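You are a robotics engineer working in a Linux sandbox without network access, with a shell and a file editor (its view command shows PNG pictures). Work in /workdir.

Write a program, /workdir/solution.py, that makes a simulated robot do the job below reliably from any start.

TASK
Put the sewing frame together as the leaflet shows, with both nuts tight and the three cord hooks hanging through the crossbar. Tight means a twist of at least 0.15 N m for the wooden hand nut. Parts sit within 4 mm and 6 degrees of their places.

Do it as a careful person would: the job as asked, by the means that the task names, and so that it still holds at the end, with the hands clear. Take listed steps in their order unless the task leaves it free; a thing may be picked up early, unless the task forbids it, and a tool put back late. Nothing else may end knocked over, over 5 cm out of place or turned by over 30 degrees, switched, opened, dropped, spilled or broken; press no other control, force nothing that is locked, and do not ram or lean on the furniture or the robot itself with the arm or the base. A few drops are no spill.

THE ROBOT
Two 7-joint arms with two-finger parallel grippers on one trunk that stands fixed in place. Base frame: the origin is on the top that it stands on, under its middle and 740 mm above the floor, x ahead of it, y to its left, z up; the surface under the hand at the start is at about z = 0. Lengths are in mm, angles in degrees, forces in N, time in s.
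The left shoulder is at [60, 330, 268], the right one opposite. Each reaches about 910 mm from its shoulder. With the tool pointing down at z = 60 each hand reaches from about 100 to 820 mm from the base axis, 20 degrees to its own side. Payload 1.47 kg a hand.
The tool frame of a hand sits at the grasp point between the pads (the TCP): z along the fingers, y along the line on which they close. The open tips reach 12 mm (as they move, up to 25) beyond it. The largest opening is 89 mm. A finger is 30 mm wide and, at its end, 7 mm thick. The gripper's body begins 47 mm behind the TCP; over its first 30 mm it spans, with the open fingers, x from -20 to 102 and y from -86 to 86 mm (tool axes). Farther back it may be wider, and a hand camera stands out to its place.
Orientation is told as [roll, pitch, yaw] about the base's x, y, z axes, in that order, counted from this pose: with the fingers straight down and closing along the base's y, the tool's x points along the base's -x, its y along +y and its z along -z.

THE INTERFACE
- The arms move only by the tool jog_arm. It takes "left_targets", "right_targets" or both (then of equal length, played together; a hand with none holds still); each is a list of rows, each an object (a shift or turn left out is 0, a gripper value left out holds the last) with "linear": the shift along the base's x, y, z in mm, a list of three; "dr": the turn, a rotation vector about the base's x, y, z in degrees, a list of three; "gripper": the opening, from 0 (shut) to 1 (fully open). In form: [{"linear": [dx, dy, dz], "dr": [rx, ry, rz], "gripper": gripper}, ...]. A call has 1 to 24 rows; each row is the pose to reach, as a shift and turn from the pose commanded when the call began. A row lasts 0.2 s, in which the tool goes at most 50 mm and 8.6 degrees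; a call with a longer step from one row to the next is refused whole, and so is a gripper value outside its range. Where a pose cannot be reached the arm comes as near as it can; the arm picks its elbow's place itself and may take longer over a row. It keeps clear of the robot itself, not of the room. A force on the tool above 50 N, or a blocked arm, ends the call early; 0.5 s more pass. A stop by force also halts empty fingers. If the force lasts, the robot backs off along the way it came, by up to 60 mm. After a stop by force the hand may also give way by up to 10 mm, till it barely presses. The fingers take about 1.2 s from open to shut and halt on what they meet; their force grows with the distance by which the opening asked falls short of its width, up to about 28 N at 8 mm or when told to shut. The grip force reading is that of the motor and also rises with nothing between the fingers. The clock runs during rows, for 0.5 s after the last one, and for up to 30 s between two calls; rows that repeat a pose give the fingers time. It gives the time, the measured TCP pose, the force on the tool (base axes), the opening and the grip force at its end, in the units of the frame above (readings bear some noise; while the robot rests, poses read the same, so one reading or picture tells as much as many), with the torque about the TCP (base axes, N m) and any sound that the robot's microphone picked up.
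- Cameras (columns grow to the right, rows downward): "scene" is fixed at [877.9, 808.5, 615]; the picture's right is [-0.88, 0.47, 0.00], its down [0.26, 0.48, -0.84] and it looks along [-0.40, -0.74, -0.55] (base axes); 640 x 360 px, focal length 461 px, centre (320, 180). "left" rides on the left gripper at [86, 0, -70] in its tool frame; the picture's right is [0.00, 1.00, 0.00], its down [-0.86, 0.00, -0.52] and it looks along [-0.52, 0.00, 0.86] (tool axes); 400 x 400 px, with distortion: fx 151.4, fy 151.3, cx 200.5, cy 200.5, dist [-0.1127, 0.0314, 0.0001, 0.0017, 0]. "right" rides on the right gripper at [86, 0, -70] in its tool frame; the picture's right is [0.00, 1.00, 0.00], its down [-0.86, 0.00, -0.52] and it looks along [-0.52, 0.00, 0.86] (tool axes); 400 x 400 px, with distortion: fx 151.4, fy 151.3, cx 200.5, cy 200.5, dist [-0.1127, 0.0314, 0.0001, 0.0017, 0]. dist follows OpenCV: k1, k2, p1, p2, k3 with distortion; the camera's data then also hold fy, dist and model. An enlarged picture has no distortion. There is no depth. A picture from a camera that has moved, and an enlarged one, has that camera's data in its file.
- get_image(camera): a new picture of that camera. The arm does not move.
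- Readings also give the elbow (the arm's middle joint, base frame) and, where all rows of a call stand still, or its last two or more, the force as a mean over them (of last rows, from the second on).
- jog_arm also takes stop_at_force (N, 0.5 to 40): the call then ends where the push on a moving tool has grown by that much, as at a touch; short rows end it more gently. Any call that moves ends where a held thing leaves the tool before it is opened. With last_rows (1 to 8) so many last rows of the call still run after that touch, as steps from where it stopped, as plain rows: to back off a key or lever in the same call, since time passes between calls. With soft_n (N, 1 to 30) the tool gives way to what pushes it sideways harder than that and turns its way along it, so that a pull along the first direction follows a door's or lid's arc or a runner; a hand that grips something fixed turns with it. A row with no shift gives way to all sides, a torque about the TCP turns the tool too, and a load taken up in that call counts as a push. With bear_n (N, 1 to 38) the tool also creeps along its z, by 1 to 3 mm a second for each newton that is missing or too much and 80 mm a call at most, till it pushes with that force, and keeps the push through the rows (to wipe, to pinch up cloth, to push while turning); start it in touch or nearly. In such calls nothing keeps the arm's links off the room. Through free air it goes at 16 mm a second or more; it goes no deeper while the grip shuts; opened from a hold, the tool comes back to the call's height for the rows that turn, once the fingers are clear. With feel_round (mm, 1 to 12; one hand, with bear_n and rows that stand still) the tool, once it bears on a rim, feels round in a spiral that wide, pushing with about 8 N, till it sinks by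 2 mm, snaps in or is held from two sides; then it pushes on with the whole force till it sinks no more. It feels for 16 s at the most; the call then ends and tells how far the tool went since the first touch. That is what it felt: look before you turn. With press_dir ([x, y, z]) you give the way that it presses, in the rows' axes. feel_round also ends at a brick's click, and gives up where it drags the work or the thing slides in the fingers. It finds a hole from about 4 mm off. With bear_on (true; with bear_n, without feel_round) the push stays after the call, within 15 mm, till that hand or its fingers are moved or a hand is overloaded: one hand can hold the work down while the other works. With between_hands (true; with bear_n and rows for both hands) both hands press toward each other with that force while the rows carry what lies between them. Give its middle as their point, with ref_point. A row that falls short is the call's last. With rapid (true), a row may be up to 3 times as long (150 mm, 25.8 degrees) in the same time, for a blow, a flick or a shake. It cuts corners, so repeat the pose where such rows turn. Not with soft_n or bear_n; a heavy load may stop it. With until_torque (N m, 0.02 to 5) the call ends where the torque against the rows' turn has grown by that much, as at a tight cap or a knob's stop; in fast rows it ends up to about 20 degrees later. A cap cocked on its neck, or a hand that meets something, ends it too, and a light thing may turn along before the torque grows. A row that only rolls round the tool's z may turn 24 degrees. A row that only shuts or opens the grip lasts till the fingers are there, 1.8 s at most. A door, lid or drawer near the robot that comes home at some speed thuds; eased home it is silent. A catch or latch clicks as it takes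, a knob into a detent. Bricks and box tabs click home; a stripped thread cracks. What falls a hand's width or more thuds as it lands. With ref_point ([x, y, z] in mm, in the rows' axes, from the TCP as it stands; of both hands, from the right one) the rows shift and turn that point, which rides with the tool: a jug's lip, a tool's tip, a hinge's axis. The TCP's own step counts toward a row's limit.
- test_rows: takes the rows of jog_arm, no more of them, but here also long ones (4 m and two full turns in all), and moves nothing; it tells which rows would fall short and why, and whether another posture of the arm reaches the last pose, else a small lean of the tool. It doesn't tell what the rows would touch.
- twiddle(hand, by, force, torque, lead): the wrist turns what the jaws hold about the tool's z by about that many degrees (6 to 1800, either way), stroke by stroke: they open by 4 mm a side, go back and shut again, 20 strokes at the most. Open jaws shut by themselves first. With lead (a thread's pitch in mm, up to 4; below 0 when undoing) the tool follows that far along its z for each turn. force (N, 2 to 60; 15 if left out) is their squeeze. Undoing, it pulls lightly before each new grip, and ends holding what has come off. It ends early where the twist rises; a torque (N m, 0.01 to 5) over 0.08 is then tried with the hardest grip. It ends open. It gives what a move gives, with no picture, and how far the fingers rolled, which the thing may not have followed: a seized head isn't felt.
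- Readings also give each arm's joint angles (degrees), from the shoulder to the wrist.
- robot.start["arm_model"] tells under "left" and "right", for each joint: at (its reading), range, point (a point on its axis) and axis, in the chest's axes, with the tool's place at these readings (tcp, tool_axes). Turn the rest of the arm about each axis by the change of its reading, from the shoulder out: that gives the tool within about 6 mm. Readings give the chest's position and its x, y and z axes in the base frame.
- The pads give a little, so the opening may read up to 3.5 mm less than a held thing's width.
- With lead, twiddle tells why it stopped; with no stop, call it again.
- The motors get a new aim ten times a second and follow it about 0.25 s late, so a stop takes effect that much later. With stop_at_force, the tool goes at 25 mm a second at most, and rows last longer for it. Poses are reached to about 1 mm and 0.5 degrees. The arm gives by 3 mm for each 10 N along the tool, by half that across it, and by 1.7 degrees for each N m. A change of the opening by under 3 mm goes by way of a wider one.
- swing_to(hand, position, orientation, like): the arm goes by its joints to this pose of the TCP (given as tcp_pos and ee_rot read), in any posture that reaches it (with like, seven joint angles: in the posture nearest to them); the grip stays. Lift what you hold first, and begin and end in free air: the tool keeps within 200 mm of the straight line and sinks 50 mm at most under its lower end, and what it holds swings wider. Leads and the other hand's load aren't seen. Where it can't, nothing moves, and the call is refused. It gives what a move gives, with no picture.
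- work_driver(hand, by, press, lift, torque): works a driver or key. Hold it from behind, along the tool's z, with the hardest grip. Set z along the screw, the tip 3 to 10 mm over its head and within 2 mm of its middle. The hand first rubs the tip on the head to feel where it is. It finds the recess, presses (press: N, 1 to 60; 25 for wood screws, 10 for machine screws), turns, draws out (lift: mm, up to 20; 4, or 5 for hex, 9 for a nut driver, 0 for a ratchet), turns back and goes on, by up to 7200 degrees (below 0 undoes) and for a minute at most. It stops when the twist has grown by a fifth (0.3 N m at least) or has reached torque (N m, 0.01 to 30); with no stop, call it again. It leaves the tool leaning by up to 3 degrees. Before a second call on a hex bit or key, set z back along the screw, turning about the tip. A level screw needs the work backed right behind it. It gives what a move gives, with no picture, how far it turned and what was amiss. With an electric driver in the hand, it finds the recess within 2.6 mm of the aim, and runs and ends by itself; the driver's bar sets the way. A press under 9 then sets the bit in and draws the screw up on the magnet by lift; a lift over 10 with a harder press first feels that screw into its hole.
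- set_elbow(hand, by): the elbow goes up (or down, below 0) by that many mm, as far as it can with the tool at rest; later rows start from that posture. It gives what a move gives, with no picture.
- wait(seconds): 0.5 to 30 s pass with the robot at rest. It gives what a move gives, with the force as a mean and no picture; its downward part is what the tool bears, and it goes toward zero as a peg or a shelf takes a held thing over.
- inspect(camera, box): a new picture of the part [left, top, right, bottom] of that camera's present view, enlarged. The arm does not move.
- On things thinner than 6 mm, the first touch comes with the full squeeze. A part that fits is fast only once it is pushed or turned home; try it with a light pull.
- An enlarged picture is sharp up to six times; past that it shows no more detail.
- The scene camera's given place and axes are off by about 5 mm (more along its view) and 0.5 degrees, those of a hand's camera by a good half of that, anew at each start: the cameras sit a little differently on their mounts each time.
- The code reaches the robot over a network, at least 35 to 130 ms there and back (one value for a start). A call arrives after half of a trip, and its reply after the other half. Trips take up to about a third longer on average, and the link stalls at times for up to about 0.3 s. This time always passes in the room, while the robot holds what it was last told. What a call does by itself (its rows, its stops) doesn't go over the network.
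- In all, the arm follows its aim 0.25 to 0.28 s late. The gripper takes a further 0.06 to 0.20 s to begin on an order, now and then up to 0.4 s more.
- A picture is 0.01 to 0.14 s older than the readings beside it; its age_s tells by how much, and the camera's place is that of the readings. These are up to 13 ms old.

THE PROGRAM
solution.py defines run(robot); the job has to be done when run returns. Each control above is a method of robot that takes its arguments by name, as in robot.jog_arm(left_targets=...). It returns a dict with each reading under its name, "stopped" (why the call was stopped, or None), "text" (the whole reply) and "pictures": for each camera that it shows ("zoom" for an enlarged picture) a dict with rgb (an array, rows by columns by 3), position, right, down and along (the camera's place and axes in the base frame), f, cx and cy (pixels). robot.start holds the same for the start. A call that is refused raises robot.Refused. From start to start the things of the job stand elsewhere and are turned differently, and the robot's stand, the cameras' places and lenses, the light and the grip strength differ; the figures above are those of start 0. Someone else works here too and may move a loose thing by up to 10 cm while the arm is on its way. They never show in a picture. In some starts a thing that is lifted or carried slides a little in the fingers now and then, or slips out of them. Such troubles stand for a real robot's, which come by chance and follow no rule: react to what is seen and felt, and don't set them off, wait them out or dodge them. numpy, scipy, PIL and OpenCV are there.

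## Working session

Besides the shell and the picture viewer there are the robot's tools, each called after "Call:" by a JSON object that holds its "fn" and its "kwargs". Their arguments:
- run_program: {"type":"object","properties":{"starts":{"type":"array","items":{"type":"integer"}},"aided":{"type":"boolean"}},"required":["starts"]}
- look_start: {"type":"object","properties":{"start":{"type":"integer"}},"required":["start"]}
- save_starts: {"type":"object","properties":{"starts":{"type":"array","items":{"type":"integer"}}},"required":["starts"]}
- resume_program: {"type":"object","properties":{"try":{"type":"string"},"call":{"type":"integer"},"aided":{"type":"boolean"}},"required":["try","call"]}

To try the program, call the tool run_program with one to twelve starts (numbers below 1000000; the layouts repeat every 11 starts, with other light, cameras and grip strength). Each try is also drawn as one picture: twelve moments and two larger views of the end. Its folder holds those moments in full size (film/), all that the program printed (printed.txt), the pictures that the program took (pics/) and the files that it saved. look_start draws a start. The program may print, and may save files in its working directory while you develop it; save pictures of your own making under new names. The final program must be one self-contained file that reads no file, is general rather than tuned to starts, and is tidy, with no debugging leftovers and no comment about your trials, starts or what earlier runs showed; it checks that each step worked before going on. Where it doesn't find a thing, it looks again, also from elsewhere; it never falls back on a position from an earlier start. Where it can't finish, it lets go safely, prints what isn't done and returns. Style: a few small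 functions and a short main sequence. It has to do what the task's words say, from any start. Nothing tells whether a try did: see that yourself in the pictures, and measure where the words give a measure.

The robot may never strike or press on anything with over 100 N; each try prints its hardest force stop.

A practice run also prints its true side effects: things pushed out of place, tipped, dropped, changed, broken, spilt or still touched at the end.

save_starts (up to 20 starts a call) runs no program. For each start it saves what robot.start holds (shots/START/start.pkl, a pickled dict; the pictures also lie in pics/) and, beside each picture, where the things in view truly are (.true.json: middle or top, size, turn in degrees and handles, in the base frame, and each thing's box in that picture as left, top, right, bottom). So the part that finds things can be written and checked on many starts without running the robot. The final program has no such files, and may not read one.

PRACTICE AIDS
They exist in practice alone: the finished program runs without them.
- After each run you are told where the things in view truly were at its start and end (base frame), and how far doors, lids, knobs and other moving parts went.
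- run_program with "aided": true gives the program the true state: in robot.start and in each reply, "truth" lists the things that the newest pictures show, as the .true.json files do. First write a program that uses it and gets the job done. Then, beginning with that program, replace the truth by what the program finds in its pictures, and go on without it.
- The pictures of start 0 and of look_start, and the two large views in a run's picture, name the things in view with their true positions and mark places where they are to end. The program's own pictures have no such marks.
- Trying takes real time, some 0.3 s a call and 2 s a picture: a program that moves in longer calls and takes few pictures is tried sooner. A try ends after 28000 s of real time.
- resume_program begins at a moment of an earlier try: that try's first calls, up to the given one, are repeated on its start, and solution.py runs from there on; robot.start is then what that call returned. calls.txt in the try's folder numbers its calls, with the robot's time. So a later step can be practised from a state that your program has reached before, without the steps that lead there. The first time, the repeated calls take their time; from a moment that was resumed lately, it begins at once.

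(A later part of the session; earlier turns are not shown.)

```bash
cd /workdir/dev; cat p3_job.py
```

```text
# ---------------------------------------------------------------- the bench

@dataclass(eq=False)
class Part:
    kind: Kind
    pose: np.ndarray
    seated: bool = False
    lost: bool = False
    home: np.ndarray = None     # where it may be set down again, once it has been picked up
    fetches: int = 0            # how often a hand has set out for it

    def corners(self):
        return box(self.kind.size)

    def filling(self):
        size = np.array(self.kind.size)
        ticks = [np.linspace(low, low + 1, int(length / 15) + 2) for low, length in zip((-0.5, -0.5, 0), size)]
        return np.array(list(product(*ticks))) * size

    def squared(self):
        """The pose that it takes between upright fingers, which roll a tilted strip or bar level."""
        middle, roll = pose(UP * self.kind.size[2] / 2), np.degrees(np.arctan2(self.pose[2, 0], self.pose[2, 2]))
        return self.pose @ middle @ pose(pitch=roll * (self.kind.period == 180)) @ inv(middle)

    def heights(self, points, margin):
        """The height of its top under each point, or 0."""
        corners = placed(self.pose, self.corners())
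        flat = pose(self.pose[:3, 3], yaw_of(self.pose))
        outline, local = placed(inv(flat), corners)[:, :2], placed(inv(flat), points)[..., :2]
        over = np.all((local > outline.min(axis=0) - margin) & (local < outline.max(axis=0) + margin), axis=-1)
        return over * corners[:, 2].max()


COUNTS = {BED: 1, BAR: 1, RACK: 1, STAND: 1, STRIP: 1, COLLAR: 2, NUT: 2}


def detect(view, kind, z, centre, half, guesses=()):
    """Scores and poses of what looks like a kind of part near a point, the surest first."""
    cell = 2.5 if kind is BED else 1.5 if half > 60 else 1.0
    around = rim(rectangle(kind.size[0] + 24, kind.size[1] + 24), BOARD_TOP - z, gap=10)[:, :3]
    turns = np.linspace(-1, 1, 7) * 300 / norm(kind.size[:2]) if kind.period else [0]
    nearby = [pose((x, y, 0), turn) for x, y, turn in product((-cell, 0, cell), (-cell, 0, cell), turns)]
    swept = [T for score, T in sweep(view, kind, z, centre, half, cell) if score > kind.least]
    found = []
    for T in [T for T in [*guesses, *swept] if has_tint(view, kind, T)][:8]:
        T = best_of([view], kind.edges, T @ np.array(nearby), 0.8)
        T = refine([view], kind.edges, T, (5, 5, 0, 0, 0, 5 if kind.period else 0), (1.5, 0.7, 0.4))
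        red, green, _ = view.sample(view.project(placed(T, around))).T
        unseen = 1 - view.shows(placed(T, kind.top[:, :3])).mean()
        if agreement([view], kind.edges, T) > 0.55:
            found.append((match([view], kind.edges, [T], 0.4)[0] + 0.2 * np.mean(green > red) - 0.25 * unseen, T))
    return sorted(found, key=lambda f: -f[0])


class Bench:
    """The two hands and what is known of the things before them."""

    def __init__(self, robot):
        self.hands = [Hand(robot, side) for side in ("left", "right")]
        self.parts, self.active = [], None

    def of(self, kind, seated=None):
        return [p for p in self.parts if kind in (p.kind, p.kind.stands) and seated in (None, p.seated)]

    def other(self, hand):
        return self.hands[hand is self.hands[0]]

    @property
    def bed(self):
        return self.of(BED)[0]

    def lift_needed(self, hand, T, margin, opening=None, ignoring=None):
        """How far a hand at pose T would have to rise to stand above everything near it."""
        points = placed(T, hand.outline(opening))
        tops = [p.heights(points, margin) for p in self.parts if p not in (hand.part, ignoring) and not p.lost]
        return (np.max([*tops, np.zeros(len(points))], axis=0) - points[:, 2]).max()

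    def travel(self, hand, goal):
        """Take a hand to a pose, over everything on the way."""
        self.use(hand)
        start = hand.aim
        step = step_to(start, goal)
        step[5] += 360 * round((180 + wrapped(yaw_of(goal) - 180) - hand.yaw() - step[5]) / 360)
        count = int(max(norm(step[:2]) / 25, abs(step[5]) / 7)) + 1
        way = [nudged(start, step * i / count) for i in range(count)] + [goal]
        if count > 1:
            gap = 35 if hand.part else 15
            floor = 50 + gap - min(placed(T, hand.outline())[:, 2].min() - T[2, 3] for T in (start, goal))
            z = np.array([max(T[2, 3] + max(self.lift_needed(hand, T, 20) + gap, 0), floor) for T in way])
            apart = abs(np.subtract.outer(range(count + 1), range(count + 1)))
            way = [raised(T, top - T[2, 3]) for T, top in zip(way, (z - 20 * np.maximum(apart - 1, 0)).max(axis=1))]
        hand.go(*way, goal, pace=35)

    def hover(self, hand, goal):
        """Take a hand to a pose to look from: higher if it must stay clear, nearer if the arm is too short."""
        x, y, z = goal[:3, 3]
        for point in np.linspace((max(x, 350), y, z), (420, 330 * hand.sign, z), 30):
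            T = pose(point - goal[:3, 3]) @ goal
            T = raised(T, max(self.lift_needed(hand, T, 15) + 12, 0))
            if hand.reach(T[:3, 3]) < ARM_SPAN - 10:
                break
        self.travel(hand, T)

    def use(self, hand):
        """Only one hand at a time is over the work."""
        if self.active is not hand:
            self.park()
            self.active = hand

    def park(self):
        hand = self.active
        if hand:
            self.travel(hand, tool_pose((390, 400 * hand.sign, 340), 180))
            hand.swing(hand.pose()[:3, 3])
            self.active = None

    def get_ready(self):
        for hand in self.hands:
            hand.rise(360)
        for hand in sorted(self.hands, key=lambda h: -h.sign * h.aim[1, 3]):
            hand.swing((420, 330 * hand.sign, 360))

    def is_vacant(self, part, T):
        """Whether a part could stand at pose T, on the open bench and without being inside another."""
        spine = placed(T, [(0, y * part.kind.size[1], 0) for y in (-0.3, 0, 0.3)])
        others = [p for p in self.parts if p is not part and not p.lost and all(h.part is not p for h in self.hands)
                  and p.kind.holds is not (part.kind.stands or part.kind)]
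        free = part.seated or part.kind is BED or all((p.heights(spine, 5) < spine[:, 2] + 10).all() for p in others)
        return free and (T[0, 3] > NEAREST or not part.kind.stands)

    def survey(self):
        """Find every part, looking from further places while some are missing."""
        for x, y, z in [(420, 330, 360), (470, 190, 340), (400, 230, 330), (500, 400, 300)]:
            views = []
            for hand in self.hands:
                hand.go(tool_pose((x, y * hand.sign, z), 180))
                for centre in [(450, hand.sign * 110, 20), (450, hand.sign * 370, 20)]:
                    view = hand.look(placed(pose(centre), box((340, 400, 0))), 0)
                    views.append((hand, view, centre))
            for kind in COUNTS:
                self.enlist(kind, views)
            missing = [kind.name for kind, count in COUNTS.items() if len(self.of(kind)) < count]
            if not missing:
                return
        raise Trouble("not found: " + ", ".join(missing))

    def enlist(self, kind, views):
        """Enter the parts of a kind that the views show and that enlarged pictures bear out."""
        count = COUNTS[kind]
        if len(self.of(kind)) == count:
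            return
        found = [(*f, hand) for hand, view, centre in views for f in detect(view, kind, kind.rest, centre, 250)]
        for _, T, hand in sorted(found, key=lambda f: -f[0])[:2 * count + 4]:
            part = Part(kind, T)
            if len(self.of(kind)) < count and self.is_vacant(part, T) and self.sight(hand, part, 20):
                base = pose(part.pose[:3, 3], wrapped(yaw_of(part.pose), 180))
                contents = [Part(kind.holds, base @ pose((0, y, kind.holds.rest - kind.rest))) for y in kind.holes]
                if sum(self.sight(hand, content, 10) for content in contents) >= len(contents) / 2:
                    self.parts += [part, *contents]

    def look(self, hand, part, points, margin):
        """An enlarged picture of points on a part, with what is known to stand in the way."""
        view = hand.look(points, margin)
        for holder in self.hands:
            if holder.part:
                holder.part.pose = holder.pose() @ holder.grasp
        view.solids = [solid for each in self.hands for solid in each.solids()]
        view.solids += [(p.pose, core) for p in self.parts if p is not part and not p.lost for core in p.kind.solid]
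        view.own = part.kind.solid if part.kind.hidden and not part.lost else []
        for other in self.parts:
            if part.lost and not other.lost and max(part.kind.size) > 100:
                view.blot(other.kind.edges, other.pose)
        return view

    def sight(self, hand, part, within):
        """Look for a part near where it was; tells whether it was seen, and notes its pose."""
        kind, T = part.kind, part.pose
        view = self.look(hand, part, placed(T, part.corners()), within + 5)
        found = [F for score, F in detect(view, kind, T[2, 3], T[:3, 3], within + norm(kind.size[:2]) / 2 + 8, [T])
                 if score > kind.sure and norm(F[:2, 3] - T[:2, 3]) < 1.5 * within and self.is_vacant(part, F)]
        if not found:
            return False
        F = found[0] @ pose(yaw=kind.period * round(wrapped(yaw_of(T) - yaw_of(found[0])) / kind.period)
                            if kind.period else yaw_of(T) - yaw_of(found[0]))
        self.note(part, F)
        return True

    def note(self, part, T):
        """Enter a part's new pose; what is built on the bed goes along with it."""
        for other in self.parts:
            if part.kind is BED and other.seated:
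                other.pose = T @ inv(part.pose) @ other.pose
        part.pose, part.lost = T, False

    def locate(self, hand, part, yaw=180.0, height=70.0):
        """Measure a part's pose from above it, searching for it if it is not where it was."""
        for _ in range(3):
            if not part.lost:
                self.hover(hand, tool_pose(placed(part.pose, UP * (part.kind.size[2] + height)), yaw))
                if self.sight(hand, part, 15):
                    return
            self.search(hand, part)
        raise Trouble(f"the {part.kind.name} cannot be made out")

    def guesses(self, view, part, centre, half):
        """How a lost part may stand or lie on the table, the board or the bed, the likeliest first."""
        standing, found = part.kind.stands or part.kind, []
        for kind in [standing, *[kind for kind in LYING if kind.stands is standing]]:
            for z in [kind.rest] if kind is BED else {kind.rest, 0, BOARD_TOP, BOARD_TOP + BED_TOP}:
                found += [(score, Part(kind, T)) for score, T in detect(view, kind, z, centre, half)
                          if self.is_vacant(Part(kind, T), T) and (z < BED_TOP or self.bed.heights(T[:3, 3], 40))]
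        return [guess for _, guess in sorted(found, key=lambda f: -f[0])]

    def search(self, hand, part):
        """Find a part that was moved or dropped, looking from further places if need be."""
        last, part.lost = part.pose[:2, 3], True
        area = box((384, 384, 0) if part.kind is BED else (240, 240, 0))
        for aside in [(0, 0), (60, -70), (-30, 70), (0, -220), (0, 220)]:
            centre, tried = np.r_[last + aside, BOARD_TOP], []
            self.hover(hand, tool_pose(centre + UP * 270, 180))
            view = self.look(hand, part, area + centre, 40)
            for guess in self.guesses(view, part, centre, 200):
                if len(tried) < 4 and all(norm(guess.pose[:2, 3] - spot) > 25 for spot in tried):
                    tried.append(guess.pose[:2, 3])
                    hand = min(self.hands, key=lambda h: h.reach(guess.pose[:3, 3]) - 100 * (h is self.active))
                    if self.pin_down(hand, part, guess):
                        return
        raise Trouble(f"the {part.kind.name} is nowhere to be seen")

    def pin_down(self, hand, part, guess):
        """Look at a guess closely from three sides; tells whether the lost part is there, and notes how it rests."""
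        views, middle = [], placed(guess.pose, UP * guess.kind.size[2])
        for yaw in (110, 180, 250):
            self.hover(hand, tool_pose(middle + UP * 110, yaw))
            views.append(self.look(hand, part, placed(guess.pose, guess.corners()), 30))
        others = self.guesses(views[1], part, middle, max(guess.kind.size[:2]) / 2 + 30)
        fits = [fit for each in [guess, *others[:5]] for fit in self.fits(views, each.kind, each.pose)]
        if fits:
            _, part.kind, T = max(fits, key=lambda fit: fit[0])
            self.note(part, T)
        return bool(fits)

    def fits(self, views, kind, guess):
        """Scores and poses near a guess that the views bear out; a level one is preferred."""
        level = refine(views, kind.edges, guess, (5, 5, 0, 0, 0, 5 if kind.period else 0))
        for bonus, T in [(1, level)] if kind is BED else [(0.04, level), (0, settle(views, kind, guess))]:
            score = match(views, kind.edges, [T], 0.4)[0] + bonus
            plausible = T[2, 2] > 0.7 and any(has_tint(view, kind, T) for view in views) and has_ends(views, kind, T)
            if plausible and score > max(kind.sure, 0.4) and self.is_vacant(Part(kind, T), T):
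                yield score, kind, T

    def calibrate(self, hand):
        """Find the camera's error on its mount from views of the bed taken from three sides."""
        for _ in range(3):
            self.locate(hand, self.bed, height=170)
            views, row = [], placed(self.bed.pose, (ROW_X, 0, BED_TOP))
            for yaw, height in [(90, 150), (180, 80), (270, 150), (180, 260)]:
                self.hover(hand, tool_pose(row + UP * height, yaw))
                views.append(hand.look(placed(self.bed.pose, self.bed.corners())))
                hand.carriers.append(inv(hand.reading()) @ views[-1].told)
            T = fit_mount(views, hand.mount, fit_mount(views, hand.mount, self.bed.pose))
            if min(agreement([view], BED.top, T) for view in views) > 0.8:
                self.bed.pose = T
                return
            hand.mount[:] = 0
        raise Trouble(f"the {hand.side} camera could not be calibrated")


def fit_mount(views, mount, bed):
    """Set `mount` so that all views agree on one pose of the bed, and give that pose."""
    def errors(values):
        mount[:] = values[:6]
        T = nudged(bed, np.r_[values[6:8], 0, 0, 0, values[8]])
        spin = views[0].told[2, :3] @ mount[3:]     # views from one spot cannot tell this from a turn of the bed
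        doubts = np.r_[mount / [4, 4, 4, 0.5, 0.5, 0.5], 200 * spin]
        return np.concatenate([misses(view, T, t) for view, t in zip(views, traces)] + [doubts])

    shifts = [pose((x, y, 0)) @ bed for x, y in product(np.arange(-15, 16, 1.5), repeat=2)]
    starts = [refine([view], BED.top, best_of([view], BED.top, shifts), (9, 9, 9, 1, 1, 2)) for view in views]
< truncated lines 282-456 >
...   """The pose of a held part. It may have slid along the fingers, tipped between the pads or swivelled."""
    edges, pads = np.vstack([kind.edges, *kind.hidden]), tool @ pose((0, 0, 18))
    held = inv(pads) @ tool @ grasp
    degree = np.degrees(1 / norm(placed(held, box(kind.size)), axis=1).max())       # moves the far end by 1 mm
    leans = product(np.arange(-12, 12.1, 0.75), (-1.5, 0, 1.5)) if kind.hidden else [(0, 0)]
    poses = [pads @ pose(pitch=a * degree, roll=b * degree) @ pose((x, 0, z)) @ held
             for (a, b), x, z in product(leans, (-1.5, 0, 1.5), slides)]
    fits = []
    for T in (tool @ grasp, best_of(views, edges, poses, 0.7)):
        slid = abs((inv(tool) @ T)[2, 3] - grasp[2, 3]) > 1.5
        spread = (1, 0.5, float(slid), 0.15, 1.7 * degree if kind.hidden else 0.3, 0.3 if kind.period else 0)
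        T = refine(views, edges, T, spread, (1.2, 0.7, 0.4), tool)
        fits.append((match(views, edges, [T], 0.4)[0] - 0.05 * slid, T))
    return max(fits, key=lambda fit: fit[0])[1]


def swivelled(views, kind, tool, T):
    """Pose T, turned about the part's axis if its tenon or its bent wire plainly shows a turn."""
    edges = np.vstack([kind.edges, *kind.hidden])
    fits = [refine(views, edges, T @ pose(yaw=turn), (1, 0.5, 0, 0.3, 1, 3), (1.0, 0.5, 0.4), tool)
            for turn in range(-42, 46, 6)]
    return max([T, *fits], key=lambda F: match(views, edges[edges[:, 2] < 17], [F], 0.25)[0] - 0.1 * (F is not T))


def measure_grasp(bench, hand, slides):
    """See how the held part sits in the fingers."""
    part, T = hand.part, hand.pose() @ hand.grasp
    views = [bench.look(hand, part, placed(T, points), 18) for points in part.kind.details or [part.corners()]]
    part.pose = fit_held(views, part.kind, hand.pose(), hand.grasp, slides)
    if part.kind.hidden:
        part.pose = swivelled(views, part.kind, hand.pose(), part.pose)
    before, hand.grasp = hand.grasp, inv(hand.pose()) @ part.pose
    if part.kind is HOOK:       # the head's distance shows poorly, but it is known not to shift across the pads
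        gripped, seen = [placed(grasp, UP * (HOOK_DROP + HOOK_LENGTH) / 2) for grasp in (before, hand.grasp)]
        ray = seen - hand.carrier()[:3, 3]
        hand.grasp = pose(ray * (gripped - seen)[0] / ray[0]) @ hand.grasp


# ---------------------------------------------------------------- putting in place

@dataclass
class Place:
    kind: Kind
    y: float                # along the bed's row of holes
    z: float                # of the part's underside, over the bed's underside
    depth: float            # how far the part goes down once it has entered
    part: Part = None       # what has been put there ...
    seat: np.ndarray = None     # ... and the pose at which it is to sit
    done: bool = False


POST_FOOT = BED_TOP - TENON
COLLAR_SEAT = POST_FOOT + SHOULDER
BAR_SEAT = COLLAR_SEAT + COLLAR_HEIGHT
NUT_SEAT = BAR_SEAT + BAR_HEIGHT
POST_TOP = POST_FOOT + POST_LENGTH
THREAD = 9.5            # a nut meets the thread this far above its seat
SNUG_TORQUE = 0.32      # N m: twice what the leaflet asks, yet less than would turn the bed


def leaflet_steps():
    pair = (POST_Y, -POST_Y)
    return [Place(STRIP, 0, BED_TOP - GROOVE_DEPTH, GROOVE_DEPTH),
            *[Place(POST, y, POST_FOOT, TENON) for y in pair],
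            *[Place(COLLAR, y, COLLAR_SEAT, POST_TOP - COLLAR_SEAT) for y in pair],
            Place(BAR, 0, BAR_SEAT, POST_TOP - BAR_SEAT),
            *[Place(NUT, y, NUT_SEAT, POST_TOP - NUT_SEAT) for y in pair[::-1]],
            *[Place(HOOK, y, NUT_SEAT - HOOK_DROP, HOOK_DROP) for y in (-SLOT_Y, 0, SLOT_Y)]]


def planned(bench, place):
    return bench.bed.pose @ pose((ROW_X, place.y, place.z))


def held_at(hand, T):
    """The hand's pose that has the held part at pose T, or at a turn of it that is as good."""
    kind = hand.part.kind
    period = {POST: 90, HOOK: 360, COLLAR: 30}.get(kind, kind.period)
    poses = [T @ pose(yaw=turn) @ inv(hand.grasp) for turn in np.arange(0, 360, period)]
    return min(poses, key=lambda P: abs(wrapped(yaw_of(P) - 180)) + 0.2 * abs(wrapped(yaw_of(P) - yaw_of(hand.aim))))


def height_over(hand, goal):
    """How far the highest corner of the held part's underside is above its goal."""
    return placed(hand.pose() @ hand.grasp, hand.part.corners()[::2])[:, 2].max() - goal[2, 3]


def hold_over(bench, hand, spot):
    """Hold the part at a point of the bed's frame, and see from there, or else from higher up, where the bed is."""
    bench.hover(hand, held_at(hand, bench.bed.pose @ pose(spot)))
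    if not bench.sight(hand, bench.bed, 8):
        bench.locate(hand, bench.bed, 180, 200)
        bench.hover(hand, held_at(hand, bench.bed.pose @ pose(spot)))


def feel_slide(bench, hand, place):
    """Touch the bed with the held part, to feel how far it has slid along the fingers."""
    spot = np.array([-15, 0.8 * place.y, BED_TOP])
    hold_over(bench, hand, spot + UP * 40)
    if not hand.press(-UP * 70, 4, 4):
        raise Trouble("the bed cannot be felt")
    slide = height_over(hand, bench.bed.pose @ pose(spot)) - 0.2
    if abs(slide) > 1.5:
        hand.grasp = pose(UP * slide) @ hand.grasp
    hand.press(UP * 20, 15, 4)


def post_tip(bench, hand, y):
    """Where the tip of a seated upright is; it leans a little in its hole."""
    upright = bench.bed.pose @ pose((ROW_X, y, POST_FOOT))
    post = min(bench.of(POST), key=lambda p: norm(p.pose[:3, 3] - upright[:3, 3]))
    view = bench.look(hand, post, placed(upright, [UP * SHOULDER, UP * POST_LENGTH]), 16)
    leans = [upright @ pose(pitch=a, roll=b) for a, b in product(np.linspace(-1.2, 1.2, 13), repeat=2)]
    T = refine([view], POST_TIP, best_of([view], POST_TIP, leans, 0.4), (0, 0, 0, 1, 1, 0), (0.8, 0.5, 0.4))
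    return placed(T if agreement([view], POST_TIP, T) > 0.5 else upright, UP * POST_LENGTH)


def measure_place(bench, hand, place):
    """Bring the held part near its place, long parts over the plain board, and measure both afresh."""
    kind, bar, felt = place.kind, bench.of(BAR)[0], place.kind in (STRIP, POST)
    if felt:
        feel_slide(bench, hand, place)
    if kind is HOOK:        # it is carried round the frame, not over it
        bench.hover(hand, pose((OPEN_X - hand.aim[0, 3], 0, 0)) @ hand.aim)
    x, z = {STRIP: (62, 25), POST: (66, 20), BAR: (60, 25), HOOK: (62, 30)}.get(kind, (0, 45))
    hold_over(bench, hand, (ROW_X + x, place.y, place.z + place.depth + z))
    measure_grasp(bench, hand, [0] if felt else np.arange(-8, 10.1))
    goal = planned(bench, place)
    if kind in (COLLAR, NUT):
        goal[:2, 3] = post_tip(bench, hand, place.y)[:2]
    if kind is HOOK and bench.sight(hand, bar, 8):      # the crossbar has a little play on the uprights
        slot = placed(bar.pose, (0, place.y * np.sign(bar.pose[:3, 1] @ goal[:3, 1]), 0))
        goal = pose((*slot[:2], goal[2, 3]), yaw_of(goal) + wrapped(yaw_of(bar.pose) - yaw_of(goal), 180))
    return goal


def sink(hand, goal, depth):
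    """Press the held part down, harder once it has entered; tells whether it came to rest on its goal."""
    if hand.press(-UP * 9, 4, 1.2) and height_over(hand, goal) > depth - 1.5:
        return False
    for force in (5, 8, 11):
        if not hand.press(-UP * (height_over(hand, goal) + 12), force, 2.5):
            return False
        if height_over(hand, goal) < 1.5:
            break
    return height_over(hand, goal) < (2 if hand.part.kind is STRIP else 4)


def insert(bench, hand, goal, depth):
    """Lower the held part, which enters `depth` above its goal, aiming a little aside after each miss."""
    bench.travel(hand, held_at(hand, raised(goal, depth + 16)))
    hand.steer(hand.grasp[:3, 3], goal[:3, 3] + UP * (depth + 16), 1.0)
    if hand.press(-UP * 12, 5, 3):
        return False
    for aside in [(0, 0), (0, 0), *polygon(1.3, 6)[[3, 0, 2, 5, 4, 1]], *polygon(2.25, 12)[1::2]]:
        hand.steer(hand.grasp[:3, 3], goal[:3, 3] + (*aside, depth + 4), 0.5)
        if sink(hand, goal, depth):
            return True
        hand.press(UP * (depth + 4 - height_over(hand, goal)), 15, 4)
    return False


def fetch(bench, place):
    """Pick up a part for a place: a dropped one before any other, unless it keeps giving trouble."""
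    goal = planned(bench, place)
    part = min(bench.of(place.kind, seated=False),
               key=lambda p: (p.fetches > 3, p.home is None, norm(p.pose[:2, 3] - goal[:2, 3])))
    part.fetches += 1
    if part.lost:
        bench.search(choose_hand(bench, part, goal), part)
    pick(bench, choose_hand(bench, part, goal), part)


def put(bench, place):
    """Fetch a part for a place, unless one is in hand, and put it there."""
    if not bench.active.part:
        fetch(bench, place)
    if bench.active.part.kind.stands:
        hand_over(bench, bench.active)
    hand, part = bench.active, bench.active.part
    place.seat, short = measure_place(bench, hand, place), THREAD * (place.kind is NUT)
    try:
        if not insert(bench, hand, raised(place.seat, short), place.depth - short):
            raise Trouble(f"the {place.kind.name} does not go into its place")
        hand.let_go()
    finally:
        if not hand.part:       # a part that slips out here may well fall into its place
            place.part, part.pose, part.seated, part.lost = part, raised(place.seat, short), True, False


def put_back(bench, hand):
    """Set the held part down again."""
    part, sunk = hand.part, GRIPS[hand.part.kind].sunk
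    if not (sunk and insert(bench, hand, part.home, sunk)):
        bench.travel(hand, held_at(hand, raised(part.home, sunk + 25)))
        hand.press(-UP * 90, 5)
    hand.let_go()
    part.pose = part.home
    hand.shift(UP * 55)


def turn_back(hand, point, yaw):
    """With open fingers, stand upright at a point over the nut and turn by whole flats to near this yaw."""
    hand.aim, now = hand.pose(), hand.yaw()
    hand.go(*[tool_pose(point, turn) for turn in np.linspace(now, yaw + wrapped(now - yaw, 60), 4)])


def snug(hand):
    """Turn the nut on slowly, so that the loose bed stays put; tells whether the twist came up."""
    hand.set_fingers(0)
    rows = [{"dr": [0, 0, -0.75 * (i + 1)]} for i in range(24)]
    tight = False
    for _ in range(2):
        growth = max(SNUG_TORQUE - hand["torque"][2], 0.05)
        tight = tight or "torque" in str(hand.call("jog_arm", **{f"{hand.side}_targets": rows}, until_torque=growth))
    hand.let_go()
    return tight


def tighten(hand, place):
    """Run the nut down its thread, half a turn at a time, until it drags; then twist it; tells if it is tight."""
    height = place.part.pose[2, 3] - place.seat[2, 3]
    for stroke in range(24):
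        point = placed(place.seat, UP * (GRIPS[NUT].height + max(height - stroke * PITCH / 2, 0)))
        turn_back(hand, point, 255)
        if hand.call("twiddle", hand=hand.side, by=180, lead=PITCH, torque=0.05):
            turn_back(hand, point, 200)
            if snug(hand):
                turn_back(hand, point, 180)
                return True
    return False


def seen_at(bench, hand, place):
    """The pose of a part that was put in its place, where it may have stuck on the way; None if it is gone."""
    kind, seat = place.kind, place.seat
    views = [bench.look(hand, place.part, placed(seat, place.part.corners()), 20)]
    turns = np.arange(0, 60, 4) if kind is NUT else [0]
    slopes = np.degrees([-2, 0, 2]) / kind.size[1] if kind in (STRIP, BAR) else [0]     # with one end right down
    fits = []
    for doubt, heights in [(0, [0]), (0.1, np.arange(3, place.depth + 3))]:
        T = best_of(views, kind.edges, [seat @ pose(UP * z, turn, roll=slope * z)
                                        for z, turn, slope in product(heights, turns, slopes)])
        T = refine(views, kind.edges, T, (2, 2, 0.3, 1, 1, 3 if kind.period else 0))
        fits.append((match(views, kind.edges, [T], 0.4)[0] - doubt, T))
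    score, T = max(fits, key=lambda fit: fit[0])
    return T if score > (0.66 if kind is STRIP else 0.37) else None      # the empty groove looks much like the strip


def is_home(bench, hand, place):
    """Whether a part sits right down in its place, seen from other sides if need be. Only a nut may stand higher."""
    part = place.part
    hand.rise(place.seat[2, 3] + GRIPS[place.kind].height + 55)
    for yaw in (180, 215, 145) if part.kind in (STRIP, BAR) else (None, 215, 145):      # a slope shows from the side
        if yaw:
            bench.hover(hand, tool_pose(placed(place.seat, (30, 0, part.kind.size[2] + 70)), yaw))
        T = seen_at(bench, hand, place)
        if T is not None and T[2, 3] - place.seat[2, 3] < 2.5:
            part.pose = place.seat
            return True
    part.pose, part.lost = (place.seat, True) if T is None else (T, False)
    if part.lost or part.kind is not NUT:
        part.seated, place.part = False, None
        raise Trouble(f"the {part.kind.name} does not sit in its place")
    return False


def assemble(bench, place):
    """One step of the leaflet, from where an earlier attempt has left it."""
    if not place.part:
        put(bench, place)
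    elif place.kind is NUT:
        is_home(bench, bench.active, place)
        turn = 60 * round((180 - yaw_of(place.part.pose)) / 60)
        bench.active.set_fingers(GRIPS[NUT].width + 18)
        bench.travel(bench.active, place.part.pose @ GRIPS[NUT].pose(0, turn))
    tight = place.kind is not NUT or tighten(bench.active, place)
    place.done = is_home(bench, bench.active, place) and tight
    if not place.done:
        raise Trouble("the hand nut does not draw tight")


def carry_out(bench, place):
    """Do a step, trying again after a mishap; a fresh grip comes late for a part that needs its holder."""
    for attempt in range(7):
        hand = bench.active
        try:
            if attempt:
                hand.rise(min(hand.aim[2, 3] + 30, 300))
            if hand.part and attempt in ((4,) if GRIPS[hand.part.kind].sunk else (2, 4, 6)):
                put_back(bench, hand)
            return assemble(bench, place)
        except Trouble as trouble:
            print(f"Trying again: {trouble}.")
    raise Trouble(f"the {place.kind.name} could not be put in its place")


def withdraw(bench):
    """Set down whatever is still held and take the hand off the work."""
    with suppress(Trouble):
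        if bench.active and bench.active.part:
            put_back(bench, bench.active)
    with suppress(Trouble):
        bench.park()


def run(robot):
    bench, places = Bench(robot), leaflet_steps()
    try:
        bench.get_ready()
        bench.survey()
        for hand in bench.hands[::-1]:
            bench.calibrate(hand)
        for place in places:
            carry_out(bench, place)
    except Trouble as trouble:
        print(f"Giving up: {trouble}. Not done:", ", ".join(place.kind.name for place in places if not place.done))
    withdraw(bench)
```

```bash
cd /workdir/dev; sed -n 280,460p p3_job.py
```

```text
    shifts = [pose((x, y, 0)) @ bed for x, y in product(np.arange(-15, 16, 1.5), repeat=2)]
    starts = [refine([view], BED.top, best_of([view], BED.top, shifts), (9, 9, 9, 1, 1, 2)) for view in views]
    traces = [trace(view, BED.top, T, 0.6) for view, T in zip(views, starts)]
    values = optimize.least_squares(errors, np.r_[mount, 0, 0, 0], loss="soft_l1", f_scale=0.3).x
    errors(values)
    return nudged(bed, np.r_[values[6:8], 0, 0, 0, values[8]])


# ---------------------------------------------------------------- picking up

@dataclass
class Grip:
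    height: float           # of the tool's origin over the part's underside
    width: float
    turns: tuple            # of the hand against the part
    shifts: tuple = (0,)    # along the part, where its middle is crowded
    sunk: float = 0.0       # how deep the part sits in its holder
    lean: float = 0.0

    def pose(self, shift, turn):
        """The hand's pose in the part's frame."""
        return pose((0, shift, 0), roll=self.lean) @ tool_pose(UP * self.height, turn)


GRIPS = {STRIP: Grip(36, 12, (90, 270), (0, -25, 25, -48, 48)),
         POST: Grip(190, 12, (195, 165, 225, 135, 15), sunk=TENON),
         COLLAR: Grip(26.5, 36, (180, 150, 210, 120, 240, 90, 270)),
         BAR: Grip(25, 26, (90, 270), (0, -25, 25)),
         NUT: Grip(28, 34, (0, 60, 120, 180, 240, 300)),
         HOOK: Grip(76, 20, (101, 259), sunk=HOOK_DROP),
         LYING_STRIP: Grip(27, 22, (90, 270), (-60, 60)),
         LYING_BAR: Grip(34, 14, (90, 270), (-45, 45)),
         LYING_POST: Grip(27, 19, (90, 270), (-10, -35, 10)),
         **{kind: Grip(28, 4.5, (90, 270), (1.7,), lean=9) for kind in LYING_HOOKS}}
MEETING = (450, 0, 380)     # where one hand passes a part to the other
OPEN_X = 535.0              # the board lies open this far out, beyond the bed


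def choose_hand(bench, part, goal):
    """The hand nearer to a part, unless only the other can also reach its place."""
    def strain(hand):
        placer = bench.other(hand) if part.kind.stands else hand
        here, there = hand.reach(placed(part.pose, UP * (part.kind.size[2] + 70))), placer.reach((*goal[:2, 3], 300))
        return 20 * max(here - ARM_SPAN, there - ARM_SPAN, 0) + here + placer.reach(goal[:3, 3]) / 2
    return min(bench.hands, key=strain)


def ranked_grips(bench, hand, part):
    """Poses of the hand against a part and openings to come down with, those with the most room first."""
    grip, base = GRIPS[part.kind], part.squared()

    def cost(choice):
        on_part, opening = choice
        T = base @ on_part
        crowding = sum(bench.lift_needed(hand, T, margin, opening, part) > 0 for margin in (1, 3, 6, 10, 16))
        twist = abs(wrapped(yaw_of(T) - 180 - 5 * hand.sign))
        return 100 * crowding + twist + 10 * max(twist - 125, 0) + 3 * abs(on_part[1, 3]) - 15 * opening
    choices = [(grip.pose(shift, turn), grip.width + spare)
               for shift, turn, spare in product(grip.shifts, grip.turns, (18, 10))]
    leeway = 25 if grip.sunk else 8      # the hand's outline and the parts' boxes are generous
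    return sorted([c for c in choices if bench.lift_needed(hand, base @ c[0], 2, c[1], part) < leeway], key=cost)


def drag_clear(bench, hand, part):
    """Draw a part that has fallen too close to others into the open, with the shut fingertips pressed on it."""
    points, others = placed(part.pose, part.filling()), [p for p in bench.parts if p is not part and not p.lost]

    def cost(by):
        tops = [p.heights(points + by, margin) for p in others for margin in (5, 30, 60)]
        along, far = abs(by @ part.pose[:3, 1]) > 20, abs(points[:, 0].mean() + by[0] - OPEN_X)
        return np.maximum(tops, points[:, 2].min()).mean().round(1), along, far
    way = min(placed(pose(yaw=yaw_of(part.pose)), np.c_[polygon(45, 8), np.zeros(8)]), key=cost)
    spot = pose((*placed(part.pose, part.kind.probes).mean(axis=0)[:2], points[:, 2].max()))
    poses = [nudged(spot, np.r_[0, 0, 0, lean * np.cross(UP, unit(way))]) @ tool_pose(UP * TIP, yaw)
             for lean in (0, 20, 35) for yaw in (180, 90, 270)]
    free = [T for T in poses if bench.lift_needed(hand, T, 2, 0, part) < 0]
    if not free:
        raise Trouble(f"there is no room to grip the {part.kind.name}")
    hand.set_fingers(0)
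    bench.travel(hand, raised(free[0], 40))
    if hand.press(-UP * 65, 3, 3):
        hand.follow([pose(way) @ hand.aim], 4, bear_n=5, press_dir=[0, 0, -1])
    hand.rise(280)
    hand.set_fingers(50)
    part.pose, part.lost = pose(way) @ part.pose, True


def close_on(hand, part, T, width):
    """Feel the way to pose T and shut the fingers on a part of this width; tells whether it is held."""
    opening = hand["width"]
    if hand.press(T[:3, 3] - hand.pose()[:3, 3], 6, 4):
        return False
    hand.steer((0, 0, 0), T[:3, 3], 0.6)
    hand.set_fingers(0)
    if abs(hand["width"] - width) > 3.5:
        hand.set_fingers(opening)
        return False
    hand.part, hand.hold_width = part, hand["width"]
    hand.grasp = inv(hand.pose()) @ part.pose
    hand.grasp[1, 3] = (inv(T) @ part.pose)[1, 3]
    return True


def pick(bench, hand, part):
    """Grip a part from above, with another grip if the first one fails."""
    failures = 0
    for _ in range(5):
        choices = [] if part.lost else ranked_grips(bench, hand, part)
        bench.locate(hand, part, yaw_of(part.pose @ choices[0][0]) if choices else 180)
        choices = ranked_grips(bench, hand, part)[:4]
        if not choices or (part.kind in LYING_HOOKS and part.pose[2, 2] < 0.997):   # a hook propped on its bend
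            drag_clear(bench, hand, part)
            continue
        on_part, opening = choices[failures % len(choices)]
        before, T = part.pose, part.squared() @ on_part
        over = placed(before, part.corners())[:, 2].max() + TIP - T[2, 3]
        hand.set_fingers(opening)
        bench.travel(hand, raised(T, max(over, bench.lift_needed(hand, T, 3, opening, part)) + 4))
        if bench.sight(hand, part, 10) and norm(step_to(before, part.pose)) < 4:
            part.pose = part.squared()
            if close_on(hand, part, part.pose @ on_part, GRIPS[part.kind].width):
                part.home = part.pose
                return draw_out(hand)
            failures += 1
            hand.shift(UP * 50)
    part.lost = True
    raise Trouble(f"the {part.kind.name} could not be gripped")


def draw_out(hand):
    """Lift the held part out of its stand or rack, easing it free where it catches."""
    start, sunk = hand.aim, GRIPS[hand.part.kind].sunk
    for aside in [(0, 0), (0, 0), (1, 0), (-1, 0), (0, 2), (0, -2)]:
        if not sunk or not hand.press(start[:3, 3] + (*aside, sunk + 7) - hand.aim[:3, 3], 8, 3):
            return
        hand.press(np.r_[start[:2, 3] - hand.aim[:2, 3], -3], 8)
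    hand.press(start[:3, 3] - hand.aim[:3, 3], 8)
    hand.let_go()
    raise Trouble("the part is caught in its holder")


def plan_meeting(giver, taker):
    """The giver's yaw, the standing frame of its lying part in that part's own, and the taker's grip on it."""
    kind, plans = giver.part.kind, []
    grip = GRIPS[kind.stands]
    for yaw, spin, shift, turn in product((90, 180, 270), range(0, 360, kind.period), grip.shifts[:3], grip.turns):
        frame, on_part = pose(yaw=spin) @ kind.frame, grip.pose(shift, turn)
        off = step_to(taker.slanted(MEETING, 180), giver.slanted(MEETING, yaw) @ giver.grasp @ frame @ on_part)
        plans.append((norm(off[3:]) - abs(off[0]) / 10, (yaw, frame, on_part)))
    return min(plans, key=lambda plan: plan[0])[1]


def hand_over(bench, giver):
    """Stand up a part that was picked up on its side: the other hand takes it, in the air, by its top."""
    part, taker = giver.part, bench.other(giver)
    yaw, frame, on_part = plan_meeting(giver, taker)
    width, back = GRIPS[part.kind.stands].width, pose(-UP * 70)
    taker.set_fingers(max(30, width + 12))
    bench.travel(giver, tool_pose(MEETING, yaw))
    giver.go(giver.slanted(MEETING, yaw))
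    try:
        taker.go(giver.pose() @ giver.grasp @ frame @ on_part @ back)
        corners = placed(giver.pose() @ giver.grasp, part.corners())
        views = [bench.look(hand, part, corners, 20) for hand in (taker, giver)]
        part.pose = refine(views, part.kind.edges, part.pose, (2, 2, 2, 1.5, 1.5, 1.5)) @ frame
        taker.go(part.pose @ on_part @ back)
        if not close_on(taker, part, part.pose @ on_part, width):
            raise Trouble(f"the {part.kind.name} could not be taken over")
        part.kind, part.home, bench.active = part.kind.stands, bench.bed.pose @ pose((-45, 0, BED_TOP)), taker
        giver.let_go()
    finally:
        for hand in (bench.other(bench.active), bench.active):
            hand.go(hand.aim @ back, tool_pose((420, 330 * hand.sign, 450), 180))


def fit_held(views, kind, tool, grasp, slides):
    """The pose of a held part. It may have slid along the fingers, tipped between the pads or swivelled."""
    edges, pads = np.vstack([kind.edges, *kind.hidden]), tool @ pose((0, 0, 18))
    held = inv(pads) @ tool @ grasp
    degree = np.degrees(1 / norm(placed(held, box(kind.size)), axis=1).max())       # moves the far end by 1 mm
    leans = product(np.arange(-12, 12.1, 0.75), (-1.5, 0, 1.5)) if kind.hidden else [(0, 0)]
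```

```bash
cd /workdir/dev; cat p2_hand.py; cat p9_log.py
```

```text
# ---------------------------------------------------------------- the hands

FULL_OPENING, TIP = 89.0, 25.0      # the fingertips reach up to TIP beyond the tool's origin
ARM_SPAN = 640.0                    # from the shoulder to the wrist, with the elbow a little bent
NEAREST = 280.0                     # a fallen part is not picked up nearer to the trunk than this


class Trouble(Exception):
    """A step went wrong; it may be tried again."""


class Hand:
    """One arm with its camera. Its pose is taken from the camera's, which reads more truly."""

    def __init__(self, robot, side):
        self.robot, self.side, self.sign = robot, side, 1 if side == "left" else -1
        self.reply, self.mount, self.bias = robot.start, np.zeros(6), np.zeros(6)
        self.optics = robot.start["pictures"][side]
        self.carriers = [inv(self.reading()) @ camera_pose(self.optics)]
        self.aim = self.reading()
        self.part = self.grasp = None       # what it holds, and that part's pose in the tool's frame
        self.hold_width = 0.0

    def __getitem__(self, name):
        return self.reply[f"{self.side}_{name}"]

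    def call(self, control, **arguments):
        try:
            self.reply = getattr(self.robot, control)(**arguments)
        except self.robot.Refused as refusal:
            raise Trouble(f"the robot refused: {refusal}") from refusal
        return self.reply["stopped"]

    def reading(self):
        return tool_pose(self["tcp_pos"], *self["ee_rot"][::-1])

    def pose(self):
        return nudged(self.reading(), self.bias)

    def yaw(self):
        """The hand's yaw, counted on from 180 the way its wrist has turned."""
        joints = self["joint angles"]
        rough = 180 + self.sign * (joints[6] - joints[0] - joints[2])
        return rough + wrapped(yaw_of(self.pose()) - rough)

    def carrier(self):
        """The camera's told pose in the tool's frame."""
        return nudged(self.carriers[0], np.mean([step_to(self.carriers[0], c) for c in self.carriers], axis=0))

    def solids(self):
        """Boxes that stand for the fingers, their links and the gripper's body."""
        half = self["width"] / 2
        boxes = [box((30, 14, 50)) + (0, s * (half + 7), -25) for s in (-1, 1)]
        boxes += [box((40, 41, 35)) + (0, s * (half + 24.5), -47) for s in (-1, 1)]
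        return [(self.pose(), corners) for corners in [*boxes, box((70, 130, 250)) - UP * 304]]

    def look(self, points, margin=10.0):
        """An enlarged picture of these points and a margin round them."""
        wide = View(self.optics, self.mount)
        wide.told = self.pose() @ self.carrier()
        uv, size = wide.project(np.array(points)), len(wide.rgb)
        half = np.ptp(uv, axis=0).max() / 2 + margin * wide.scale(np.mean(points, axis=0))
        half = np.clip(half, 0.06 * size, size / 2)
        middle = np.clip((uv.min(axis=0) + uv.max(axis=0)) / 2, half, size - half)
        frame = [int(v) for v in (*(middle - half), *(middle + half))]
        view = View(self.robot.inspect(camera=self.side, box=frame)["pictures"]["zoom"], self.mount)
        self.bias = step_to(self.reading(), view.told @ inv(self.carrier()))
        view.solids = self.solids()
        return view

    def reach(self, xyz):
        """How far the wrist is from the shoulder with the fingers pointing down at xyz."""
        return np.hypot(np.hypot(xyz[0] - 60, xyz[1] - 330 * self.sign) - 76, xyz[2] - 21)

    def slanted(self, xyz, yaw):
        """A pose with the fingers pointing half down and half toward the other hand."""
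        return pose(xyz, roll=-45 * self.sign) @ tool_pose((0, 0, 0), yaw)

    def swing(self, xyz):
        """Go by the joints to the elbow-up posture, camera on the far side, shoulder turned from the leaflet."""
        bearing = np.degrees(np.arctan2(330 - xyz[1] * self.sign, xyz[0] - 60))
        self.call("swing_to", hand=self.side, position=[float(v) for v in xyz], orientation=[0, 0, 180],
                  like=[bearing + 30, -25, -25, 120, -10, 85, bearing])
        self.aim = self.pose()

    def follow(self, poses, pace=30.0, **options):
        """Move through poses at so many mm a row; tells why it stopped early, if it did."""
        rows, last = [], self.aim
        for T in poses:
            step = step_to(last, T)
            spins = norm(step[:5]) + norm(T[:2, 2]) < 1e-6 and not self.part
            count = int(max(norm(step[:3]) / pace, norm(step[3:]) / (21 if spins else 7.5))) + 1
            rows += [nudged(last, step * (i + 1) / count) for i in range(count)]
            last = T
        rows.append(last)
        for first in range(0, len(rows), 24):
            steps = [step_to(self.aim, T).round(3) for T in rows[first:first + 24]]
            targets = [{"linear": s[:3].tolist(), "dr": s[3:].tolist()} for s in steps]
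            stopped = self.call("jog_arm", **{f"{self.side}_targets": targets}, **options)
            if stopped:
                way, gone = unit(steps[-1][:3]), step_to(self.aim, self.pose())
                self.aim = pose(way * (way @ gone[:3])) @ self.aim if "stop_at_force" in options else self.pose()
                return stopped
            self.aim = rows[first:first + 24][-1]
        return None

    def go(self, *poses, **options):
        """Move through free air."""
        stopped = self.follow(poses, **options)
        self.check_hold()
        off = step_to(self.aim, self.pose())
        if stopped or norm(off[:3]) > 8:
            self.aim = self.pose()
            raise Trouble(f"the {self.side} hand did not get there: {stopped}")
        self.aim = nudged(self.aim, off * [0.3, 0.3, 0.3, 0, 0, 0])

    def shift(self, by, **options):
        self.go(pose(by) @ self.aim, **options)

    def rise(self, height):
        """Go straight up to this height from wherever the hand has stopped."""
        for _ in range(3):
            self.aim = self.pose()
            if not self.follow([raised(self.aim, max(height - self.aim[2, 3], 0))]):
                return

    def press(self, by, force, pace=2.0):
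        """Move gently until the push has grown by `force`; tells whether it met something."""
        stopped = self.follow([pose(by) @ self.aim], pace, stop_at_force=force)
        self.check_hold()
        return stopped is not None

    def steer(self, point, goal, within):
        """Bring a point of the tool's frame over a goal as closely as the arm's small steps allow."""
        for gain in (1.0, 0.7, 0.6, 0.6, 0.6):
            miss = goal - placed(self.pose(), point)
            if norm(miss[:2]) < within and abs(miss[2]) < 1.5:
                return
            self.follow([pose(gain * miss) @ self.aim])
            self.check_hold()

    def set_fingers(self, opening):
        self.call("jog_arm", **{f"{self.side}_targets": [{"gripper": min(opening / FULL_OPENING, 1.0)}]})

    def check_hold(self):
        if self.part and self["width"] < max(self.hold_width - 4, self.hold_width / 2):
            part, self.part = self.part, None
            part.pose, part.lost = self.pose() @ self.grasp, True
            self.set_fingers(50)
            raise Trouble(f"the {part.kind.name} slipped out of the fingers")

    def let_go(self):
        self.part = None
        self.set_fingers(self["width"] + 16)

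    def outline(self, opening=None):
        """Points on the hand, up to the wrist, and on what it holds, in the tool's frame."""
        half = (self["width"] if opening is None else opening) / 2
        points = [(x, s * y, z) for s in (-1, 1) for xs, y, z in
                  [((-15, 0, 15), half, TIP), ((-15, 0, 15), half + 9, TIP), ((-15, 15), half + 18, 5),
                   ((-18, 18), half + 42, -22), ((-35, 0, 35), 20, -47), ((-35, 0, 35), 50, -47),
                   ((55, 80, 102), 20, -50), ((-45, -60), 18, -75), ((-60,), 18, -120), ((0,), 60, -150)] for x in xs]
        points += [(*point, -170) for point in polygon(45, 12)]
        if self.part:
            points += list(placed(self.grasp, self.part.filling()))
        return np.array(points, float)


# ======== development logging
import pickle, traceback, time as _time
_L = dict(views=[], fits=[], calls=[], notes=[])
_S = dict(t=0.0, n=0)
np.set_printoptions(precision=1, suppress=True, linewidth=220)
_out = open("trace.txt", "w")
def _p(*a):
    print(f"{_S['t']:6.1f} c{_S['n']} v{len(_L['views'])}", *a, file=_out, flush=True)
def _d(T):
    e = Rotation.from_matrix(T[:3, :3]).as_euler("xyz", degrees=True)
    return f"{T[:3, 3]} rpy{e}"
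_DROPS = []
def _inject(robot, name, k):
    """_DROPS: [kind name, rows to go while held, (mode)]"""
    hand = _S['bench'].active if 'bench' in _S else None
    if not (name == 'jog_arm' and hand and hand.part and _DROPS and hand.part.kind.name == _DROPS[0][0] and not hand.part.kind.stands and hand.pose()[2, 2] < -.99): return None
    key = hand.side + '_targets'; rows = [dict(r) for r in k.get(key, [])]
    if not rows or 'linear' not in rows[0]: return None
    mode = _DROPS[0][2]
    if mode == 'carry':
        far = [i for i, r in enumerate(rows) if norm(r.get('linear', [0, 0])[:2]) > 10]
        if 'stop_at_force' in k or not far or norm(rows[-1]['linear'][:2]) < 50: return None
        if _DROPS[0][1] > 0: _DROPS[0][1] -= 1; return None
        at = int(_S['rng'].integers(max(far[0] - 1, 0), len(rows) - 1))
    else:
        if mode == 'insert' and not _S.get('inserting'): return None
        at = _DROPS[0][1]; _DROPS[0][1] -= len(rows)
        if at >= len(rows): return None
    _DROPS.pop(0); opening = (hand['width'] + 12) / 89
    if 'stop_at_force' in k: robot.jog_arm(**{key: [{'gripper': opening}]})
    else:
        for r in rows[at:]: r['gripper'] = opening
        robot.jog_arm(**{key: rows[:at + 3]})
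    r = robot.jog_arm(**{key: [{'gripper': 0.0}]}); r['stopped'] = 'INJECTED: left the tool'
    return r
class _Robot:
    def __init__(s, r): s._r = r; s.start = r.start; s.Refused = r.Refused
    def __getattr__(s, name):
        def f(**k):
            try: r = _inject(s._r, name, k) or getattr(s._r, name)(**k)
            except Exception as e:
                _p("REFUSED", name, str(e)[:300]); raise
            _S['n'] += 1; _S['t'] = r.get('time', _S['t']); _S['truth'] = _S['ltruth'] = r.get('truth')
            if name not in ('inspect', 'get_image', 'test_rows'):
                h = k.get('hand') or ('left' if 'left_targets' in k else 'right')
                _L['calls'].append((name, k, {a: b for a, b in r.items() if a != 'pictures'}))
                extra = {a: b for a, b in r.items() if not a.startswith(('left', 'right', 'chest', 'stopped in')) and a not in ('text', 'time', 'pictures', 'stopped', 'truth', 'stops so far')}
                if r.get('stopped') or 'bear_n' in k or set(extra) - {'fingers rolled', 'strokes'} or name not in ('jog_arm', 'swing_to', 'twiddle'):
                    _p('   .', name[:3], h[0], [b for a, b in k.items() if 'targets' not in a and a not in ('hand', 'like', 'orientation')], r[h + '_tcp_pos'], 'F', r[h + '_contact_force'], *(('T', r[h + '_torque'], 'w', r[h + '_width']) if name != 'jog_arm' else ()), '' if 'as much as was asked' in str(r.get('stopped')) else str(r.get('stopped'))[:200], extra or '')
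            return r
        return f
def _wrap(owner, name, after=None, before=None):
    get = (lambda: globals()[name]) if owner is None else (lambda: getattr(owner, name))
    f = get()
    def g(*a, **k):
        if before: before(*a, **k)
        r = f(*a, **k)
        if after: after(r, *a, **k)
        return r
    if owner is None: globals()[name] = g
    else: setattr(owner, name, g)
def _view(v, hand, *a, **k):
    _L['views'].append(dict(meta={a: b for a, b in v.picture.items() if a != 'rgb'}, jpg=cv2.imencode('.jpg', v.picture['rgb'][..., ::-1], [1, 97])[1], tool=v.told @ inv(hand.carrier()), truth=_S.get('truth'),
        held=(hand.part.kind.name, hand.grasp.copy()) if hand.part else None, side=hand.side, mount=v.mount.copy(), t=_S['t'], solids=v.solids))
_wrap(Hand, 'look', _view)
_wrap(Bench, '__init__', None, lambda b, r: _S.update(bench=b))
def _solids(v, *a): _L['views'][-1].update(solids=v.solids, own=v.own)
_wrap(Bench, 'look', _solids)
def _mark(*a, **k): _S['v0'] = len(_L['views'])
def _fit(tag, kind, T):
    _L['fits'].append((tag, kind, T.copy(), list(range(_S['v0'], len(_L['views'])))))
def _key(k): return f'L{LYING.index(k)}' if k.stands else k.name
def _truth(part, T):
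    if part.kind.stands: return _truth(Part(part.kind.stands, T), T @ part.kind.frame)
    c = placed(T, UP * part.kind.size[2] / 2)
    t = [x for x in _S.get('truth') or [] if x['name'].endswith(part.kind.name)]
    if not t: return ''
    t = min(t, key=lambda x: norm(np.array(x['centre']) - c))
    return f"TRUE-est {np.array(t['centre']) - c} yaw {t['yaw'] - 90} tilt {t.get('tilt')}"
def _sight(r, b, hand, part, within, *a):
    _p('sight' if r else 'MISS', hand.side[0], part.kind.name, within, part.pose[:3, 3], round(yaw_of(part.pose), 1)); _fit('sight' if r else 'MISS', _key(part.kind), part.pose)
_wrap(Bench, 'sight', _sight, _mark)
_wrap(Bench, 'calibrate', lambda r, b, h: _p('mount', h.side, h.mount.round(2).tolist(), _d(b.bed.pose)))
def _fh(r, views, kind, *a): _S['score'] = match(views, np.vstack([kind.edges, *kind.hidden]), [r], 0.4)[0]
_wrap(None, 'fit_held', _fh)
def _mg(r, b, h, *a, **k):
    d = step_to(_S['g0'], h.grasp)
    _p('grasp', h.part.kind.name, round(_S['score'], 2), 'moved', d, 'w', h['width'], 'yaw', round(yaw_of(h.part.pose), 1), _truth(h.part, h.part.pose)); _fit('grasp', h.part.kind.name, h.part.pose)
_wrap(None, 'measure_grasp', _mg, lambda b, h, *a, **k: (_mark(), _S.update(g0=h.grasp.copy())))
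_wrap(None, 'feel_slide', lambda r, b, h, *a: _p('FELT' if abs(h.grasp[2, 3] - _S['g0'][2, 3]) > 0 else 'felt', round(h.grasp[2, 3] - _S['g0'][2, 3], 1)), lambda b, h, *a: _S.update(g0=h.grasp.copy()))
_wrap(None, 'sink', lambda r, h, g, *a: _p('lowered', r, round(height_over(h, g), 1), (h.pose() @ h.grasp)[:2, 3] - g[:2, 3], 'from', _S['from']), lambda h, g, *a: _S.update({'from': (h.pose() @ h.grasp)[:2, 3] - g[:2, 3]}))
_wrap(None, 'post_tip', lambda r, b, h, y: (_p('tip', y, 'lean', r - placed(b.bed.pose, (ROW_X, y, POST_TOP))), _fit('tip', 'tip', pose(r - UP * POST_LENGTH))), _mark)
def _seen(r, b, h, pl):
    T = pl.seat if r is None else r
    _p('seat', pl.kind.name, None if r is None else round(r[2, 3] - pl.seat[2, 3], 1), step_to(pl.seat, T), _truth(pl.part, T)); _fit('seat', pl.kind.name, T)
_wrap(None, 'seen_at', _seen, _mark)
_wrap(None, 'assemble', None, lambda b, p: _p('====', p.kind.name, p.y))
_wrap(Bench, 'search', None, lambda b, h, p: _p('SEARCH', p.kind.name, _d(p.pose)))
_wrap(Bench, 'pin_down', lambda r, b, h, p, g: (_p('PIN', r, p.kind.name, 'L' * bool(g.kind.stands), _d(g.pose), '->', *(('L' * bool(p.kind.stands), _d(p.pose), _truth(p, p.pose)) if r else ())), _fit('pin', _key(p.kind if r else g.kind), p.pose if r else g.pose)), _mark)
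def _co(r, h, p, T, w):
    if p.kind.stands or not r: _p('CLOSE', r, h.side, p.kind.name, 'w', h['width'], 'F', h['contact_force'], step_to(T, h.pose()))
def _co0(h, p, T, w):
    o = _S['bench'].other(h)
    if o.part is p:
        _S['truth'] = _S.get('ltruth'); G = o.pose() @ o.grasp
        F = min([G @ pose(yaw=k) @ p.kind.frame for k in range(0, 360, p.kind.period)], key=lambda F: norm(step_to(F, p.pose)))
        _p('MEET', o.side, round(yaw_of(o.pose())), 'refined by', step_to(F, p.pose), _truth(Part(p.kind.stands, p.pose), p.pose)); _S['v0'] = len(_L['views']) - 2; _fit('meet', p.kind.name, p.pose)
_wrap(None, 'close_on', _co, _co0)
_wrap(None, 'insert', None, lambda *a: _S.update(inserting=True))
_wrap(None, 'measure_place', None, lambda *a: _S.update(inserting=False))
_wrap(None, 'fetch', None, lambda *a: _S.update(inserting=False))
_wrap(None, 'drag_clear', None, lambda b, h, p: _p('DRAG', p.kind.name, 'L' * bool(p.kind.stands), _d(p.pose)))
_wrap(None, 'put_back', None, lambda b, h: _p('PUTBACK'))
_wrap(Trouble, '__init__', None, lambda s, *a: _p('TROUBLE', *a))
_run = run
def run(robot):
    t0 = _time.process_time(); _S['rng'] = np.random.default_rng(int(sum(p['rgb'].sum() for p in robot.start.get('pictures', {}).values())))
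    try: _run(_Robot(robot))
    except Exception: _p(traceback.format_exc()); print(traceback.format_exc()[-100:])
    _p('end cpu', _time.process_time() - t0); print('end', _S['t'])
    pickle.dump(_L, open('log.pkl', 'wb'))
```

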